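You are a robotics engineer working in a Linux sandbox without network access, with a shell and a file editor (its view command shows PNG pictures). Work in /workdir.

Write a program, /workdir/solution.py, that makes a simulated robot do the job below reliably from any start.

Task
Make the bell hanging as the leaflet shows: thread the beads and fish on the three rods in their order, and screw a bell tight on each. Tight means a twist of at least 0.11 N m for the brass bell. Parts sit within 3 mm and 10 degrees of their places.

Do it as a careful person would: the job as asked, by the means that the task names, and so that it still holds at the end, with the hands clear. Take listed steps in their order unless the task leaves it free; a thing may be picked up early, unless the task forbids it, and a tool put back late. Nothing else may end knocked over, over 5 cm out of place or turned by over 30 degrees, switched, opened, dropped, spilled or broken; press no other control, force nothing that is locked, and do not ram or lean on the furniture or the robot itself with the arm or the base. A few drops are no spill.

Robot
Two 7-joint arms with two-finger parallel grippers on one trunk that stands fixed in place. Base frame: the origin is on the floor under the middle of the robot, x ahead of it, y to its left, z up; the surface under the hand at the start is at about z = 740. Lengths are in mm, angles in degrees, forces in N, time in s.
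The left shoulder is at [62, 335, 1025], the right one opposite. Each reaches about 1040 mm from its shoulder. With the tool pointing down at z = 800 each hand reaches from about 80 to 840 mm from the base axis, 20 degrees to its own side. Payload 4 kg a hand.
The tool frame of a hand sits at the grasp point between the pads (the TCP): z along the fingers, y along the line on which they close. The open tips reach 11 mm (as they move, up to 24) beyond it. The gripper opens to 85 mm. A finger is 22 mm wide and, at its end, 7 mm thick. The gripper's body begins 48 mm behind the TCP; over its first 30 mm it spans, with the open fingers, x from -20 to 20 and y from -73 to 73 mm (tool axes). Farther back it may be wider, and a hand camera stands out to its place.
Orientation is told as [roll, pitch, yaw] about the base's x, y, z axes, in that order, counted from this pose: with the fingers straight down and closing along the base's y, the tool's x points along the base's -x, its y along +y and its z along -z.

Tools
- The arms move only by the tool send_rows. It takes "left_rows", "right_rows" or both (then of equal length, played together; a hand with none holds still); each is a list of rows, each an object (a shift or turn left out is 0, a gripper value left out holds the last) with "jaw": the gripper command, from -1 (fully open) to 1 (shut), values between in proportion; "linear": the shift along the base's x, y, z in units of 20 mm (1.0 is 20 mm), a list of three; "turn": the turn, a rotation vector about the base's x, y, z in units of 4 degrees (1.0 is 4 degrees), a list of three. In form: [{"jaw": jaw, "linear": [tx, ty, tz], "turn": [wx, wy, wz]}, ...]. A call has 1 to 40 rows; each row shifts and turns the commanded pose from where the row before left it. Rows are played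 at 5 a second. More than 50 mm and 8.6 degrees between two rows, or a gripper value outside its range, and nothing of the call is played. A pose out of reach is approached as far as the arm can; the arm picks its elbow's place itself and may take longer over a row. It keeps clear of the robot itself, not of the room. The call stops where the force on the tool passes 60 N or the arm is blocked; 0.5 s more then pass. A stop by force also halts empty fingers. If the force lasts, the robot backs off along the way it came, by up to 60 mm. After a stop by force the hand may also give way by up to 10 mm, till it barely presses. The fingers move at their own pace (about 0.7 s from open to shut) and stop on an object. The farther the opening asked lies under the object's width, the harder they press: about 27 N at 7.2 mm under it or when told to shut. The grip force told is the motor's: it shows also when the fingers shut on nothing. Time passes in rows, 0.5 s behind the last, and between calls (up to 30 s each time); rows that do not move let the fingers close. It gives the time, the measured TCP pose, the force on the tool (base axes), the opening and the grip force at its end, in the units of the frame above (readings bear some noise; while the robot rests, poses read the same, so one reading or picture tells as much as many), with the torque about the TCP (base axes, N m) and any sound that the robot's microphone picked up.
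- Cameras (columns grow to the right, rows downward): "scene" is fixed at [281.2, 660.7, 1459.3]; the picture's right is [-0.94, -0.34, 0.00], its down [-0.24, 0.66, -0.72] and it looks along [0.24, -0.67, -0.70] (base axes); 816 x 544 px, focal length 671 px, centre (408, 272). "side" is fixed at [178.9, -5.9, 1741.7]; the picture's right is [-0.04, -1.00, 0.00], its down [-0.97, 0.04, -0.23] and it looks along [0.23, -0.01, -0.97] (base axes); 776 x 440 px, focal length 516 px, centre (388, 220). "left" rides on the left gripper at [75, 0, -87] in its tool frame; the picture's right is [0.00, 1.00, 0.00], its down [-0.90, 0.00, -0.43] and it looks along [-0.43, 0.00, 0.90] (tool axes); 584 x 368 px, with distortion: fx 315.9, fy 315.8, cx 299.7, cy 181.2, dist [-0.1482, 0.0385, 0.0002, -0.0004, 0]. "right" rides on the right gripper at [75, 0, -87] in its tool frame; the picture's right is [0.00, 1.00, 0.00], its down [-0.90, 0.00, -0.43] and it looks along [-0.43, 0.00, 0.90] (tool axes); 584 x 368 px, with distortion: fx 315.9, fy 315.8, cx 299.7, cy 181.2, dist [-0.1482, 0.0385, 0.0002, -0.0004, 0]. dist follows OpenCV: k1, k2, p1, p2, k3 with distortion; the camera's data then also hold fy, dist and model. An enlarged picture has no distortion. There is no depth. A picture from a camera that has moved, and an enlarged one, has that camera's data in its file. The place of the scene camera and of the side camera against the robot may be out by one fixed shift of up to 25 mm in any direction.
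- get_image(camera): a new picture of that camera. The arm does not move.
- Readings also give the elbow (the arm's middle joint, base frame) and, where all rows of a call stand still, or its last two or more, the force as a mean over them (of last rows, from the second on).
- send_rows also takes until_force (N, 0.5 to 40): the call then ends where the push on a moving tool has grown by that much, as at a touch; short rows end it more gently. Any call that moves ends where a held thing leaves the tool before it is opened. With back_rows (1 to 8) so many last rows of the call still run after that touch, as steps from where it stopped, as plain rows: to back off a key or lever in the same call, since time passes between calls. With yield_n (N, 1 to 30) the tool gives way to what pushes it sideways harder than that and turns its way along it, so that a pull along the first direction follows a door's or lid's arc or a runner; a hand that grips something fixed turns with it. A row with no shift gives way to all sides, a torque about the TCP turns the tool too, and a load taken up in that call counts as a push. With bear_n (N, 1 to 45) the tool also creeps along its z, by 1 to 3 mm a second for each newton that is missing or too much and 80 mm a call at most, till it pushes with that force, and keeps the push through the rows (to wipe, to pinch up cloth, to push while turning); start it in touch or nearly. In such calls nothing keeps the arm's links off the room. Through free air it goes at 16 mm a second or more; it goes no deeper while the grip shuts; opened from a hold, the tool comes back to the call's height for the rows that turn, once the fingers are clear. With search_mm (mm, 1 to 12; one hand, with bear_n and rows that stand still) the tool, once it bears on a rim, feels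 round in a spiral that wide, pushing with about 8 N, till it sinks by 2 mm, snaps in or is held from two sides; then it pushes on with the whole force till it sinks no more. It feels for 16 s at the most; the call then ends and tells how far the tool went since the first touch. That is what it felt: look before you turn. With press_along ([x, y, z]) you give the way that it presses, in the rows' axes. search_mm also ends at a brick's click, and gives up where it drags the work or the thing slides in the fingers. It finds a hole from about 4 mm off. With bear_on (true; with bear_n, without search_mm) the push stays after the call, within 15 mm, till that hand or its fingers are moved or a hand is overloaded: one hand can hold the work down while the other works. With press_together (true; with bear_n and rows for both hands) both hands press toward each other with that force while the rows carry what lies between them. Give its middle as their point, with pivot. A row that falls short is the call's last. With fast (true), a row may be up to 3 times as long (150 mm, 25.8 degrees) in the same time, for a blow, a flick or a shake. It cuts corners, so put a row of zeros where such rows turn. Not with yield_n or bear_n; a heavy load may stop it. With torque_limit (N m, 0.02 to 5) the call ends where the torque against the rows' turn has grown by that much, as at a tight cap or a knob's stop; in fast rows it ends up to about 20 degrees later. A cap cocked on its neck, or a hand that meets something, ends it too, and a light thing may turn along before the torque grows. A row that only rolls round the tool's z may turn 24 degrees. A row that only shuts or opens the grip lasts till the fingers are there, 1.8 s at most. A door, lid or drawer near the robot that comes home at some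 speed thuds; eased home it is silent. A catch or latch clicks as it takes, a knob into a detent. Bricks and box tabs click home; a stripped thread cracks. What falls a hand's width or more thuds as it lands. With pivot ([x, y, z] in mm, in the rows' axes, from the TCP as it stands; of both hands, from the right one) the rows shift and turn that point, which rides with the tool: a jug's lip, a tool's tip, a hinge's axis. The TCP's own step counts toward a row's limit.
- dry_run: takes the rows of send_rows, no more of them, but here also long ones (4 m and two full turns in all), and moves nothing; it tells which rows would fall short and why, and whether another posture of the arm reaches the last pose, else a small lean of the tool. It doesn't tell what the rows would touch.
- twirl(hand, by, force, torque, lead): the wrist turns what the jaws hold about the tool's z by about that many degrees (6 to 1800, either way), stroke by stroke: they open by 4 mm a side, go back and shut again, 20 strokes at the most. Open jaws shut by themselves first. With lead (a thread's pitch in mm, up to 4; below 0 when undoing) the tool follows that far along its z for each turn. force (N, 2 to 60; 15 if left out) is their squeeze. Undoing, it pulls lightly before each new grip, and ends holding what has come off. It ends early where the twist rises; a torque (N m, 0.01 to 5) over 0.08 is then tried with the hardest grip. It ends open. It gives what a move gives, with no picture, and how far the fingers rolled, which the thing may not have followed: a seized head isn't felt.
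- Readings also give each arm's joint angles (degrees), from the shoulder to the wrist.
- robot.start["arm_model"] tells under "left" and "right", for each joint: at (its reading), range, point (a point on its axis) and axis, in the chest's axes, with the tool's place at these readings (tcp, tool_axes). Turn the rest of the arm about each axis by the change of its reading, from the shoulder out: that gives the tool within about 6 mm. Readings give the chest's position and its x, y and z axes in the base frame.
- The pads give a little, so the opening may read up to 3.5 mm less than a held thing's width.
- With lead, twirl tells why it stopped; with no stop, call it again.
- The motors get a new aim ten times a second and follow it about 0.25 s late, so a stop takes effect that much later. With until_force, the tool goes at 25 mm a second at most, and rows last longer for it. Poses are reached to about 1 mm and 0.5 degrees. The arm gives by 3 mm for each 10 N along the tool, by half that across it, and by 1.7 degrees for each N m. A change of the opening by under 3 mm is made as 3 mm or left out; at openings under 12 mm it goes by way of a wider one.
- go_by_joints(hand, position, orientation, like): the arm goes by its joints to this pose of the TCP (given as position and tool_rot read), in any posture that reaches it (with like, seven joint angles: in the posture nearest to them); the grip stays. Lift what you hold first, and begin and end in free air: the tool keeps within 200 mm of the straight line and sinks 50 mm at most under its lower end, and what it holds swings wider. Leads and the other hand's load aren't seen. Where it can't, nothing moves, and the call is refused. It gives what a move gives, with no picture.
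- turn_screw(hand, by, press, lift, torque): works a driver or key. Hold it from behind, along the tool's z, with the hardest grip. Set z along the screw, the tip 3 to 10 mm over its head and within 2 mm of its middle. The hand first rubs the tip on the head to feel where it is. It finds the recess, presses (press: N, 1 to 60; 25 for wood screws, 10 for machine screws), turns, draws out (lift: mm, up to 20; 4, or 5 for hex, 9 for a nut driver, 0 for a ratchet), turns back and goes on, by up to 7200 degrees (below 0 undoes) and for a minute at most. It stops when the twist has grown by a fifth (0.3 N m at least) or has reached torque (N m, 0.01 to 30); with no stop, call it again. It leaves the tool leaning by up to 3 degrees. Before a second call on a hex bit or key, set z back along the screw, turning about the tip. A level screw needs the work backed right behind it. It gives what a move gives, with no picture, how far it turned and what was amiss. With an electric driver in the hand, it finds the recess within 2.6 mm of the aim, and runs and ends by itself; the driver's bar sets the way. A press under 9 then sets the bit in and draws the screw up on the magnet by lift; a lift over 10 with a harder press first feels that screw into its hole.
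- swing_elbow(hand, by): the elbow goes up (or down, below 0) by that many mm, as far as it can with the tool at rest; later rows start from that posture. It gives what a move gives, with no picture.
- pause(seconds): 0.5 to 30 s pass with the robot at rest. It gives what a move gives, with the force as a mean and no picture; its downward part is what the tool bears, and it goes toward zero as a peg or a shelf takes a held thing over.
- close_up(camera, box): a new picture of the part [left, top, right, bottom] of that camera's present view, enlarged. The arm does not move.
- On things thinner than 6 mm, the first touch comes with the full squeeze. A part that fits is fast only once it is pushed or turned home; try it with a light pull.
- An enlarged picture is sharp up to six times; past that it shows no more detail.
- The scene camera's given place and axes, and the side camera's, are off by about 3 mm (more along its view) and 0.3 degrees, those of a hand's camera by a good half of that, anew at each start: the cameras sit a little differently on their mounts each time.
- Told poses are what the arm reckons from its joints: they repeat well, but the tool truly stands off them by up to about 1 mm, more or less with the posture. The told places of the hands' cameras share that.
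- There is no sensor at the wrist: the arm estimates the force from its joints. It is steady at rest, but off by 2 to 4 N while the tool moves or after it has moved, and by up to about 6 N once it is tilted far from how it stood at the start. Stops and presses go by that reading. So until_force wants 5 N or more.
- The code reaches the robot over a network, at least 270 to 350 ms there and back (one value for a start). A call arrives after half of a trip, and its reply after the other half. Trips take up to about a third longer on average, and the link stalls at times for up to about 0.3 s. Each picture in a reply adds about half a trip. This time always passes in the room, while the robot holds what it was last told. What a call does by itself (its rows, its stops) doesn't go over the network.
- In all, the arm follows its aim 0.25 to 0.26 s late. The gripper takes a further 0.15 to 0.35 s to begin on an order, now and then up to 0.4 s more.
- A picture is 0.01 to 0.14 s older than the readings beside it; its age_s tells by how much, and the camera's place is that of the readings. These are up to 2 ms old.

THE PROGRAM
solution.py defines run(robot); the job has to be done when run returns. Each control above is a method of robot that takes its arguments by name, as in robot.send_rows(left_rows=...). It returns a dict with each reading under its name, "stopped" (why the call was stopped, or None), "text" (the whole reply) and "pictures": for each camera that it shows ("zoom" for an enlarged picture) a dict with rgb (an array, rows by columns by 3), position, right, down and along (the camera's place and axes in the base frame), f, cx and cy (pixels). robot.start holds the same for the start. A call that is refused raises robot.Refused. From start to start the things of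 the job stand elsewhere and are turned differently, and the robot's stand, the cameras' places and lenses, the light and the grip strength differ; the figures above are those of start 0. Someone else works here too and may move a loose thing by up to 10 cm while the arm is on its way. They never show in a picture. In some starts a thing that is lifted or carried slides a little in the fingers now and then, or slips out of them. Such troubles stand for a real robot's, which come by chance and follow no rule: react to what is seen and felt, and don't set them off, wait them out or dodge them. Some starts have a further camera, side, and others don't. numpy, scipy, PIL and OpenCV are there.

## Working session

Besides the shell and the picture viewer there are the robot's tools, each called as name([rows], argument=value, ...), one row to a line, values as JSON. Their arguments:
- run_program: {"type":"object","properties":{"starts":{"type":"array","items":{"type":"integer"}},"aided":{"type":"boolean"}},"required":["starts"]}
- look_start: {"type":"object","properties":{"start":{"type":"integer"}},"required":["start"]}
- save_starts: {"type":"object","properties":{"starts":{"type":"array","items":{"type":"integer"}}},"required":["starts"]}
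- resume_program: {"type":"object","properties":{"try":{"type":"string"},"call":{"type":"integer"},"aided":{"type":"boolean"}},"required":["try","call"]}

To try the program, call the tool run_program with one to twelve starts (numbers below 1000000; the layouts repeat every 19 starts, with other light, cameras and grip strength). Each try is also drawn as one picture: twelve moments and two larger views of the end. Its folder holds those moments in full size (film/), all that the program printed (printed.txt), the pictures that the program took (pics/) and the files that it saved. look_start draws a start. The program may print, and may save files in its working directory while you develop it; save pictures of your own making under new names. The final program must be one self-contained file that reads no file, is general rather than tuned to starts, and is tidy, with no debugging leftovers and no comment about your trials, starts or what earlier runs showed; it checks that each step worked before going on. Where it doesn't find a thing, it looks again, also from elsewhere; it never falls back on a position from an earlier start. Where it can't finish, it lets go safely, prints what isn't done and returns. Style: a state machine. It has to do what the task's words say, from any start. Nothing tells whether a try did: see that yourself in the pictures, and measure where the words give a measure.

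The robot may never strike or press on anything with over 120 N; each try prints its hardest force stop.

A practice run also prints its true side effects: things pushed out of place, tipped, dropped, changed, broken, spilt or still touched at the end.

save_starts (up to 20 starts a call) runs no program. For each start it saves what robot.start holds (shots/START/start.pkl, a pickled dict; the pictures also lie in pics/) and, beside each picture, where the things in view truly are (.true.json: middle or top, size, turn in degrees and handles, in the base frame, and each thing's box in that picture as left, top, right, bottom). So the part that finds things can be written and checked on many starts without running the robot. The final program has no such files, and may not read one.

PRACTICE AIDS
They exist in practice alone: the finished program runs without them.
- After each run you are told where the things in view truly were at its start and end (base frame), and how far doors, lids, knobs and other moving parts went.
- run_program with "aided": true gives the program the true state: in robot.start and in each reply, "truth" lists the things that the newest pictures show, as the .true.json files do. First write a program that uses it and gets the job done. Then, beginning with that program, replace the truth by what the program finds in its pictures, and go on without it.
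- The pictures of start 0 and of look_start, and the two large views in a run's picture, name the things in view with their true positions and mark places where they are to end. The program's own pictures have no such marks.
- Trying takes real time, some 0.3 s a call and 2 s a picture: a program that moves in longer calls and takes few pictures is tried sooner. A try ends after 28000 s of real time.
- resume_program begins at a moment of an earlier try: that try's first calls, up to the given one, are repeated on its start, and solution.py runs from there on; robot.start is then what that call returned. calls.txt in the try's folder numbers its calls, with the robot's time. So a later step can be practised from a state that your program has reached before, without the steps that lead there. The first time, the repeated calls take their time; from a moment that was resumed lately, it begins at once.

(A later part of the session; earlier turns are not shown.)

View /workdir/view/a.png

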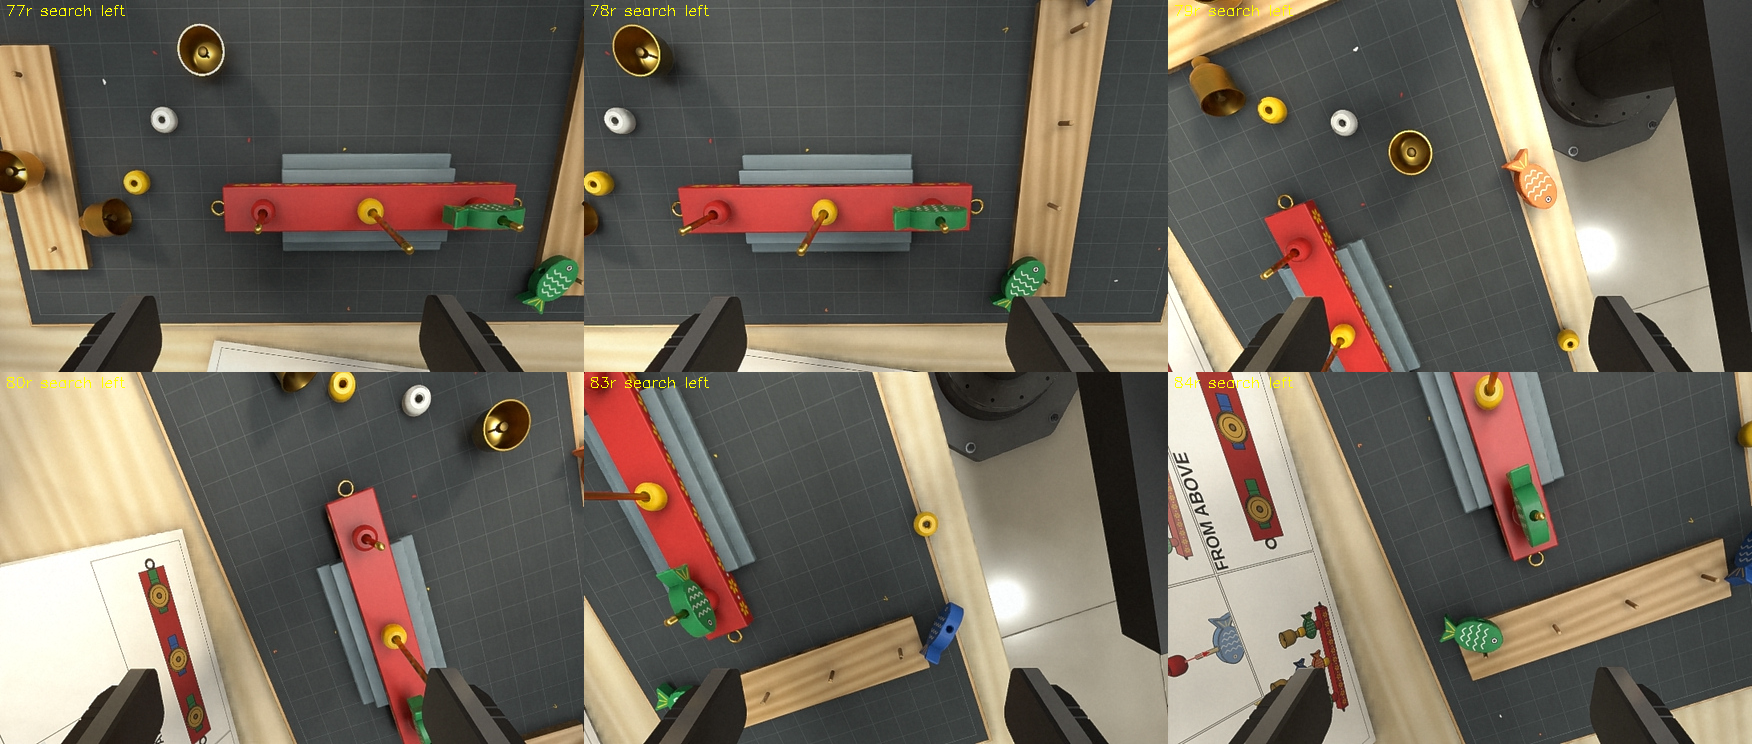

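```bash
cd /workdir && ls src dev runs | head -100 && wc -l src/*.py && cat dev/build.sh
```

```text
dev:
bias.py
build.sh
cal.pkl
data.py
e1.py
e2.py
e3.py
e4.py
e5.py
e6.py
ed.py
g1.py
handlog.pkl
hook_drop.py
hook_skew.py
lab.py
mont.py
rect.py
show.py
step.sh
surveys.pkl
truth.py
wrap.py
xlib.py
yaws.py

runs:
002_start0
003_start0
004_start16
004_start3
005_start0
006_start0
007_start0
008_start0
009_start0
010_start22
010_start27
011_start124
011_start144
011_start164
011_start20
011_start206
011_start226
011_start246
011_start40
011_start61
011_start81
012_start0
013_start39
013_start41
013_start43
013_start48
013_start50
013_start54
014_start54
015_start54
016_start54
018_start48
018_start54
018_start58
018_start59
018_start61
018_start65
019_start63
019_start64
019_start66
019_start68
019_start70
019_start71
019_start77
019_start78
020_start82
020_start85
020_start88
020_start89
020_start91
020_start93
020_start94
020_start96
021_start82
022_start82
023_start82
024_start100
024_start101
024_start102
024_start97
024_start98
024_start99
025_start103
025_start104
025_start105
025_start106
025_start107
025_start108

src:
p0_head.py
p1_shapes.py
   113 src/p0_head.py
   150 src/p1_shapes.py
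   239 src/p2_vision.py
   266 src/p3_find.py
   259 src/p3b_bench.py
   270 src/p4_arm.py
   274 src/p5_plan.py
   543 src/p6_job.py
  2114 total
#!/bin/bash
# build.sh [dev]: concatenates src into solution.py
cd /workdir
python - "$1" <<'P'
import sys,glob
files=sorted(glob.glob('src/p*.py'))
s="\n\n\n".join(open(f).read().strip("\n") for f in files)+"\n"
if sys.argv[1]=='dev': s+=open('dev/wrap.py').read()
open('solution.py','w').write(s)
compile(s,'solution.py','exec')
print(files,len(s.splitlines()),'lines')
P
```

```bash
cd /workdir && cat src/p0_head.py src/p1_shapes.py src/p2_vision.py
```

```text
"""Threads the bell hanging as its leaflet shows and screws the three bells tight.

Lengths are in mm, angles in degrees, forces in N; places are in the base frame.
"""
from collections import Counter
from copy import copy
from dataclasses import dataclass, field, replace
from enum import Enum, auto
from functools import lru_cache
from itertools import product, takewhile

import cv2
import numpy as np
from scipy.spatial.transform import Rotation

X, Y, Z = np.eye(3)
TOOL_DOWN = np.diag([-1.0, 1.0, -1.0])

# Heights and sizes of the kit.
TABLE_Z, MAT_Z, STRIP_Z, HOLDER_Z, BAR_Z = 740.0, 748.0, 758.0, 769.0, 777.0
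BAR_SIZE, HOLDER_SIZE, MAT_SIZE, LEAFLET_SIZE = (40.0, 250.0), (90.0, 150.0), (322.0, 671.0), (297.0, 420.0)
RINGS_SIZE = (20.0, 282.0)      # over the rings at the bar's ends
LEAFLET_Z, LEAFLET_LEAN, MAT_RIM = 746.5, 28.5, 3.5
DRAWING_SIZE, DRAWING_PLACE = (26.0, 165.0), np.array([45.0, -101.5, 0.0])     # of the bar on the leaflet
STRIPS = [((254.0, 56.0), (-105, -35, 35, 105), 20.0),      # size, places and height of the pegs
          ((194.0, 56.0), (-75, 0, 75), 8.0)]
ROD_RADIUS, THREAD_PITCH = 2.5, 0.8
RODS = {"left": (90.0, 71.0), "middle": (0.0, 117.0), "right": (-90.0, 71.0)}  # place, length


# ---------------------------------------------------------------- geometry

def unit(v):
    return v / np.maximum(np.linalg.norm(v, axis=-1, keepdims=True), 1e-12)


def turn(axis, degrees=1.0):
    """The rotation matrix for the rotation vector axis * degrees."""
    return cv2.Rodrigues(np.radians(np.asarray(axis, float) * degrees))[0]


def turn_of(matrix):
    """The rotation vector of a rotation matrix, in degrees."""
    return Rotation.from_matrix(matrix).as_rotvec(degrees=True)


def angle(a, b):
    return float(np.degrees(np.arctan2(np.linalg.norm(np.cross(a, b)), a @ b)))


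def wrap(degrees):
    return (degrees + 180.0) % 360.0 - 180.0


def swing(a, b):
    """The shortest rotation vector that takes direction a to direction b."""
    return unit(np.cross(a, b)) * angle(a, b)


def heading(v):
    return float(np.degrees(np.arctan2(v[1], v[0])))


def tool_turn(yaw, pitch=0.0):
    """Tool axes with the camera looking along yaw; pitch leans the fingers that way."""
    return turn(Z, yaw) @ turn(Y, -pitch) @ TOOL_DOWN


@dataclass
class Pose:
    p: np.ndarray
    R: np.ndarray = field(default_factory=lambda: np.eye(3))

    def __matmul__(self, other):
        return Pose(self.p + self.R @ other.p, self.R @ other.R)

    def inverse(self):
        return Pose(-self.R.T @ self.p, self.R.T)

    def to_base(self, points):
        return np.asarray(points) @ self.R.T + self.p

    def to_local(self, points):
        return (np.asarray(points) - self.p) @ self.R

    def shifted(self, by):
        return Pose(self.p + by, self.R)

    def backed(self, by):
        """This tool pose drawn back along its fingers."""
        return self.shifted(-by * self.R[:, 2])

    def at_height(self, z):
        return Pose(np.array([self.p[0], self.p[1], z]), self.R)

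    def lean_and_yaw(self):
        """A tool's axes, split into a lean from the vertical and a yaw."""
        lean = swing(-Z, self.R[:, 2])
        return lean, heading(-(turn(lean).T @ self.R)[:, 0])


def between(a, b, step, yaw_change=None):
    """Tool poses from a to b, at most step mm and 7 degrees apart."""
    (lean_a, yaw_a), (lean_b, yaw_b) = a.lean_and_yaw(), b.lean_and_yaw()
    if yaw_change is None:
        yaw_change = wrap(yaw_b - yaw_a)
    sweep = np.linalg.norm(lean_b - lean_a) + abs(yaw_change)
    count = int(np.ceil(max(np.linalg.norm(b.p - a.p) / step, sweep / 7.0, 1e-6)))
    return [Pose(a.p + s * (b.p - a.p),
                 turn(lean_a + s * (lean_b - lean_a)) @ tool_turn(yaw_a + s * yaw_change))
            for s in np.arange(1, count + 1) / count]


# ---------------------------------------------------------------- shapes

def ring(radius, z, count=40):
    a = np.linspace(0, 2 * np.pi, count, endpoint=False)
    return np.c_[radius * np.cos(a), radius * np.sin(a), np.full(count, z)]


def lathe(profile, count=40):
    return np.vstack([ring(r, z, count) for r, z in profile])


def box_corners(low, high):
    return np.array([[x, y, z] for x in (low[0], high[0]) for y in (low[1], high[1])
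                     for z in (low[2], high[2])], float)


def rectangle(size, grow=0.0):
    return np.array([[1, 1, 0], [-1, 1, 0], [-1, -1, 0], [1, -1, 0]]) * np.r_[np.array(size) / 2 + grow, 0]


def block(size, depth, grow=0.0):
    """The corners of a box whose top is a rectangle about the origin."""
    return np.vstack([rectangle(size, grow), rectangle(size, grow) - depth * Z])


def fish_slab(outline, bevel=0.7):
    """A convex side outline (x, z) drawn out to the fish's thickness, with its edges broken."""
    outline = np.array(outline, float)
    inner = outline - bevel * unit(outline - outline.mean(0))
    return np.vstack([np.insert(o, 1, y, axis=1)
                      for o, y in ((outline, 7 - bevel), (outline, bevel - 7), (inner, 7), (inner, -7))])


@dataclass
class Crease:
    """A closed sharp edge that shows inside a shape's outline."""
    line: np.ndarray
    facing: np.ndarray
    weight: float
    lighter: int = 0         # 1 where its outside is the lighter side, -1 its inside, 0 either
    seen_within: float = 80.0


@dataclass
class Shape:
    """A rigid thing as convex pieces, with the sharp edges that show inside its outline."""
    name: str
    pieces: list
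    creases: list = ()
    half_height: float = 0.0
    width: float = 0.0       # between the pads, when held for threading

    def __post_init__(self):
        self.points = np.vstack(self.pieces)
        self.radius = np.linalg.norm(self.points, axis=1).max()


def hole_creases(z, mouth):
    """The chamfered ends of a bore along z."""
    return [crease for s in (1, -1) for crease in (Crease(ring(mouth, s * z), s * Z, 0.7),
                                                   Crease(ring(2.9, s * (z - mouth + 2.9)), s * Z, 1.5, 1, 50))]


def bead_shape():
    half = [(10.47, 3.0), (10.0, 5.0), (8.9, 6.9), (7.25, 8.5)]
    creases = hole_creases(8.5, 4.15) + [Crease(ring(7.25, s * 8.5), s * Z, 0.7) for s in (1, -1)]
    return Shape("bead", [lathe(half + [(r, -z) for r, z in half])], creases, 8.5, 21.0)


def fish_shape():
    """The hole runs along z through the origin; the tail points along x."""
    a = np.linspace(0, 2 * np.pi, 48, endpoint=False)
    body = np.c_[np.minimum(23 * np.cos(a), 21.9), np.clip(15.5 * np.sin(a), -14.5, 14.5)]
    fins = [[(20.5, 0), (21.9, s * 4.8), (34.1, s * 12.2), (31.4, 0)] for s in (1, -1)]
    side = np.r_[body[3:46], [(21.9, -4.8), (34.1, -12.2), (31.4, 0), (34.1, 12.2), (21.9, 4.8)]]
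    creases = hole_creases(14.5, 3.9)
    for s in (1, -1):
        creases.append(Crease(np.insert(side * 0.985, 1, s * 6.7, axis=1), s * Y, 0.3))
        for x, z, facing, within in ((21.9, 4.8, 73, 41), (33.8, 12.0, 62, 45)):      # waist and fin tip
            across = np.array([[x, -6.3, s * z], [x, 6.3, s * z]])
            creases.append(Crease(across, turn(Y, -s * facing) @ X, 0.6, 0, within))
    return Shape("fish", [fish_slab(o) for o in [body] + fins], creases, 14.5, 14.0)


def bell_shape():
    """The mouth opens along z."""
    cup = [(7.0, -10.5), (10.6, -8.3), (13.5, -5.2), (15.3, -1.7), (16.1, 2.0), (16.2, 17.0)]
    pieces = [lathe([(7.0, -20.0), (7.0, -9.5)]), lathe(cup), lathe([(16.2, 16.5), (17.3, 19.0), (17.3, 20.0)])]
    creases = [Crease(ring(17.3, 20.0), Z, 0.5), Crease(ring(16.1, 20.0), Z, 1.5, 1),
               Crease(ring(3.0, 15.5), Z, 2.0, -1, 45)]
    return Shape("bell", pieces, creases, 20.0, 33.2)


def rod_shape(y, length, start=0.0):
    """A rod, from the middle of the bar's top; the bar runs along y."""
    return Shape("rod", [lathe([(ROD_RADIUS, start), (ROD_RADIUS, length - 1.2), (1.4, length)], 24) + y * Y])


def plate(size):
    return Shape("plate", [rectangle(size)])


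BEAD, FISH, BELL, BAR = bead_shape(), fish_shape(), bell_shape(), plate(BAR_SIZE)
FISH_LENGTH, FISH_MIDDLE = 56.5, 5.5 * X
LEAFLET = Shape("leaflet", [rectangle(LEAFLET_SIZE) + LEAFLET_SIZE[0] / 2 * X])   # from its lower edge
ROD_SHAPES = {name: rod_shape(*rod) for name, rod in RODS.items()}


def tip_reach(gap):
    """How far the finger tips stand out beyond the TCP at this opening."""
    return np.sqrt(57.15 ** 2 - (gap / 2 - 5) ** 2) - 32.3


def hand_boxes(gap, shut_to=None):
    """The hand as boxes (low and high corner) in its tool frame, pads first.

    With shut_to, the fingers take up all the room that they sweep in closing to that opening.
    """
    shut_to = gap if shut_to is None else shut_to
    inner, outer, tip, root = shut_to / 2, gap / 2, tip_reach(shut_to), tip_reach(gap)
    finger = [((-11, inner, root - 38), (11, outer + 7, tip)),
              ((-10, inner + 7, root - 42), (10, outer + 14, tip - 6)),
              ((-14, inner, root - 64), (14, outer + 33, tip - 41))]
    boxes = [box for low, high in finger
             for box in ((low, high), ((low[0], -high[1], low[2]), (high[0], -low[1], high[2])))]
    boxes += [((-18, -outer - 42, -50), (18, -min(inner, 9), tip - 60)),
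              ((-18, min(inner, 9), -50), (18, outer + 42, tip - 60)),
              ((-20, -73, -100), (20, 73, -48)),        # body
              ((-57, -17, -126), (-30, 17, -82)),       # box opposite the camera
              ((62, -15, -122), (99, 15, -83)),         # camera
              ((30, -8, -135), (70, 8, -100)),          # its stalk
              ((30, -49, -182), (76, 49, -143)),        # module on the wrist
              ((-40, -40, -200), (40, 40, -98)),
              ((-48, -48, -360), (48, 48, -200))]
    return np.array(boxes, float)


@lru_cache(maxsize=None)
def hand_points(opening, width):
    """Points on the skin of the fingers, and of the rest of the hand, as it shuts from opening to width."""
    skins = []
    for i, (low, high) in enumerate(hand_boxes(opening, width)):
        if high[2] < -60:
            low, high = low - 3, high + 3
        counts = np.ceil((high - low) / (3 if i < 4 else 5 if high[2] > -135 else 15)).astype(int) + 1
        grid = np.stack(np.meshgrid(*map(np.linspace, low, high, counts)), -1).reshape(-1, 3)
        skins.append(grid[np.any((grid == low) | (grid == high), axis=1)])
    return np.vstack(skins[:4]), np.vstack(skins[4:])


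# ---------------------------------------------------------------- pictures

FLAT = (0.1, 0.01, 0.01)     # the doubt in height and tilt of a thing that lies on a known level
STILL = (1, 1, 0.5, 1, 1, 2)  # the doubt in the pose of a part that has been measured and has not moved


def sample(image, uv):
    """The image at the pixel places uv (rows by columns by 2)."""
    uv = uv.astype(np.float32)
    return cv2.remap(image, uv[..., 0], uv[..., 1], cv2.INTER_LINEAR, borderMode=cv2.BORDER_REPLICATE)


class View:
    """An undistorted picture from a hand's camera, and where it was taken from."""

    def __init__(self, picture, tool, gap, mount):
        self.rgb = picture["rgb"].astype(np.float32) / 255
        self.f, self.centre = picture["f"], np.array([picture["cx"], picture["cy"]]) - 0.5
        self.tool, self.camera = tool, tool @ mount
        self.veil = np.full(self.rgb.shape[:2], np.inf)      # the height under which things are hidden
        self.veil[2:-2, 2:-2] = 0
        for low, high in hand_boxes(gap)[:8]:
            self.hide(tool.to_base(box_corners(low, high)))
        self.maps = {}      # how like each colour the pixels are, once that is worked out
        red, green, blue = cv2.split(cv2.GaussianBlur(self.rgb, (0, 0), 0.7))
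        self.tones = cv2.merge([(red + green + blue) / 3, 1.3 * (red - green), (red + green) / 2 - blue])

    def project(self, points):
        seen = self.camera.to_local(points)
        return seen[..., :2] / np.maximum(seen[..., 2:], 1.0) * self.f + self.centre

    def scale(self, point):
        """Pixels per mm at that point."""
        return self.f / max(self.camera.to_local(point)[2], 1.0)

    def on_level(self, uv, z):
        """Where the rays through the pixels meet the level z."""
        x = (np.asarray(uv, float) - self.centre) / self.f
        rays = np.concatenate([x, np.ones_like(x[..., :1])], -1) @ self.camera.R.T
        return self.camera.p + rays * (z - self.camera.p[2]) / np.minimum(rays[..., 2:], -1e-3)

    def mask(self, points, grow=0.0):
        """The picture of a convex thing, cut off 30 mm before the lens, and grow mm round it."""
        mask = np.zeros(self.veil.shape, np.uint8)
        depths = self.camera.to_local(points)[:, 2] - 30
        cuts = [a + (b - a) * da / (da - db) for b, db in zip(points[depths <= 0], depths[depths <= 0])
                for a, da in zip(points[depths > 0], depths[depths > 0])]
        points = np.vstack([points[depths > 0], *cuts])
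        if len(points):
            hull = cv2.convexHull(np.round(self.project(points)).astype(np.int32))
            cv2.fillConvexPoly(mask, hull, 1)
            if grow:
                width = 2 * grow * min(self.scale(points.mean(0)), 10.0)
                cv2.polylines(mask, [hull], True, 1, max(1, int(width)))
        return mask > 0

    def hide(self, points, grow=0.0, under=np.inf):
        """Marks what lies behind this convex thing, and under that height, as not to be seen."""
        np.maximum(self.veil, under, out=self.veil, where=self.mask(points, grow))

    def shows(self, points):
        u, v = np.moveaxis(np.round(self.project(points)).astype(int), -1, 0)
        height, width = self.veil.shape
        return points[..., 2] > self.veil[np.clip(v, 0, height - 1), np.clip(u, 0, width - 1)]


@dataclass
class Outline:
    """Samples of the edges that a shape shows in a view."""
    points: np.ndarray
    uv: np.ndarray
    normals: np.ndarray
    weights: np.ndarray
    lighter: np.ndarray
    outer: np.ndarray

    def only(self, keep):
        return Outline(*(a[keep] for a in vars(self).values()))


def outline(shape, pose, view, spacing=1.0):
    """The shape's edges, sampled every spacing mm; the normals point outward."""
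    gap_px = spacing * view.scale(pose.p)
    hulls, lines = [], []
    for piece in shape.pieces:
        points = pose.to_base(piece)
        uv = view.project(points)
        order = cv2.convexHull(uv.astype(np.float32), returnPoints=False)[:, 0]
        hulls.append(uv[order])
        lines.append((points[order], uv[order], 1.0, 0))
    to_camera = unit(pose.to_local(view.camera.p))
    for crease in shape.creases:
        if to_camera @ crease.facing > np.cos(np.radians(crease.seen_within)):
            points = pose.to_base(crease.line)
            uv = view.project(points)
            way = 1 if cv2.contourArea(uv.astype(np.float32), True) > 0 else -1
            lines.append((points[::way], uv[::way], crease.weight, crease.lighter))
    found = []
    for i, (points, uv, weight, lighter) in enumerate(lines):
        edges = np.roll(uv, -1, 0) - uv
        lengths = np.linalg.norm(edges, axis=1) + 1e-9
        ends = np.cumsum(lengths)
        count = max(int(ends[-1] / gap_px), 4)
        at = (np.arange(count) + 0.5) * ends[-1] / count
        k = np.searchsorted(ends, at)
        part = (1 - (ends[k] - at) / lengths[k])[:, None]
        places = points[k] + part * (points[(k + 1) % len(points)] - points[k])
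        seen = view.project(places)
        keep = np.ones(count, bool)
        for j, hull in enumerate(hulls if i < len(hulls) else []):
            if j != i:
                outward = unit(np.roll(hull, -1, 0) - hull) @ [[0, -1], [1, 0]]
                keep &= (seen @ outward.T - (hull * outward).sum(1)).max(1) > (-0.01 if j > i else 0.2)
        normals = (edges[k] / lengths[k, None]) @ [[0, -1], [1, 0]]
        found.append((places[keep], seen[keep], normals[keep],
                      *(np.full(keep.sum(), a) for a in (weight, lighter, i < len(hulls)))))
    return Outline(*map(np.concatenate, zip(*found)))


def nearest_edges(view, line, reach):
    """How far along its normal (pixels) each sample finds an edge, and how distinct that is (0 to 1)."""
    scale = view.scale(line.points.mean(0))
    stride = max(1.0, reach * scale / 12)
    half = int(max(reach * scale / stride, 2.0)) + 3
    offsets = np.arange(-half, half + 1) * stride
    across = line.uv[:, None] + offsets[:, None] * line.normals[:, None]
    along = stride * line.normals[:, None] @ [[0, -1], [1, 0]]
    tones = sum(sample(view.tones, across + k * along) for k in (-1, 0, 1)) / 3
    change = (tones[:, 2:] - tones[:, :-2]) / (0.1 + tones[:, :, :1].mean(1, keepdims=True))
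    slope = np.where(line.lighter[:, None] == 0, np.linalg.norm(change, axis=2),
                     np.maximum(line.lighter[:, None] * change[..., 0], 0))
    before, middle, after = slope[:, :-2], slope[:, 1:-1], slope[:, 2:]
    offsets = offsets[2:-2]
    merit = np.sqrt(middle) * ((middle >= before) & (middle > after))
    merit *= np.exp(-0.5 * (offsets / max(0.7 * reach * scale, 1.5)) ** 2)
    best = merit.argmax(1)
    a, b, c = (s[np.arange(len(best)), best] for s in (before, middle, after))
    shift = np.clip(0.5 * (a - c) / np.minimum(a - 2 * b + c, -1e-6), -0.5, 0.5)
    distinct = b ** 2 / (b ** 2 + 0.08 ** 2) * (merit.max(1) > 0)
    return offsets[best] + shift * stride, distinct


@dataclass
class Matches:
    """Edge samples, the way each has to move to meet the picture's edge, and by how much."""
    points: np.ndarray
    ways: np.ndarray
    misses: np.ndarray
    weights: np.ndarray
    hits: np.ndarray
    wanted: np.ndarray

    def rows(self, pivot):
        """How the misses answer to a shift and to a turn about the pivot."""
        return np.c_[self.ways, np.radians(np.cross(self.points - pivot, self.ways))]

    def share(self):
        """The share of the edges that the pictures bear out."""
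        return self.hits.sum() / max(self.wanted.sum(), 1e-9)

    def merit(self):
        """The length of edge that is borne out, less what chance would give."""
        return self.hits.sum() - 0.25 * self.wanted.sum()


def match(shapes, pose, views, reach, spacing=1.0):
    found = [(np.zeros((0, 3)),) * 2 + (np.zeros(0),) * 4]
    for view in views:
        for shape in shapes:
            line = outline(shape, pose, view, spacing)
            line = line.only(view.shows(line.points))
            if len(line.uv) < 3:
                continue
            misses, distinct = nearest_edges(view, line, reach)
            depth = view.camera.to_local(line.points)[:, 2]
            misses *= depth / view.f
            x = (line.uv - view.centre) / view.f
            ways = np.c_[line.normals, -(line.normals * x).sum(1)] @ view.camera.R.T
            close = np.exp(-0.5 * (misses / np.maximum(0.35, 0.7 * depth / view.f)) ** 2)
            weights = line.weights * spacing
            found.append((line.points, ways, misses, weights * distinct, weights * distinct * close, weights))
    return Matches(*map(np.concatenate, zip(*found)))


def robust_step(rows, misses, weights, reach, stiffness, pull):
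    """The least-squares step, held by a prior, that heeds only the misses that agree."""
    step = np.zeros(len(pull))
    for _ in range(4):
        w = weights / 0.5 ** 2 / (1 + ((misses - rows @ step) / (0.35 * reach)) ** 2) ** 2
        step = np.linalg.solve(stiffness + rows.T @ (w[:, None] * rows),
                               stiffness @ pull + rows.T @ (w * misses))
    return step


def fit(shapes, pose, views, doubt, axes=np.eye(3), reach=3.0, spacing=1.0):
    """Moves the shapes, as one body, onto the edges in the views.

    doubt tells how far the pose may be out: three shifts and three turns, along axes.
    Returns the pose and how its edges match there.
    """
    frame = np.kron(np.eye(2), axes)
    stiffness = frame @ np.diag(np.asarray(doubt, float) ** -2) @ frame.T
    first = pose
    for span in np.r_[np.geomspace(reach, 0.6, 6), 0.6]:
        found = match(shapes, pose, views, span, spacing)
        pull = np.r_[first.p - pose.p, turn_of(first.R @ pose.R.T)]
        step = robust_step(found.rows(pose.p), found.misses, found.weights, span, stiffness, pull)
        pose = Pose(pose.p + step[:3], turn(step[3:]) @ pose.R)
    return pose, found


def calibrate(bar, mount, views):
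    """Finds how a hand's camera truly sits on it from views of the bare bar, and the bar with it.

    Unknown are the bar's x, y and yaw, the camera's shift and turn in the tool frame, and for
    each view the little by which the tool stood off its told place.
    Returns the bar, the camera in the tool frame, and the share of the edges that bear them out.
    """
    shapes = [BAR, *ROD_SHAPES.values()]
    doubt = np.r_[20, 20, 5, 3, 3, 4, 0.3, 0.3, 0.3, np.full(3 * len(views), 0.3)]
    x = np.zeros(len(doubt))
    for span in np.r_[np.geomspace(6.0, 0.7, 8), 0.7, 0.7]:
        pose = Pose(bar.p + [x[0], x[1], 0], turn(Z, x[2]) @ bar.R)
        true_mount = Pose(mount.p + x[3:6], turn(x[6:9]) @ mount.R)
        blocks, found = [], []
        for i, view in enumerate(views):
            view.camera = view.tool @ true_mount
            seen = match(shapes, pose.shifted(x[9 + 3 * i:12 + 3 * i]), [view], span, 2.0)
            block = np.zeros((len(seen.misses), len(x)))
            block[:, :3] = seen.rows(pose.p)[:, [0, 1, 5]]
            block[:, 3:9] = -seen.rows(view.camera.p) @ np.kron(np.eye(2), view.tool.R)
            block[:, 9 + 3 * i:12 + 3 * i] = seen.ways
            blocks.append(block)
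            found.append(seen)
        x += robust_step(np.vstack(blocks), np.concatenate([f.misses for f in found]),
                         np.concatenate([f.weights for f in found]), span, np.diag(doubt ** -2), -x)
    return pose, true_mount, np.mean([f.share() for f in found])
```

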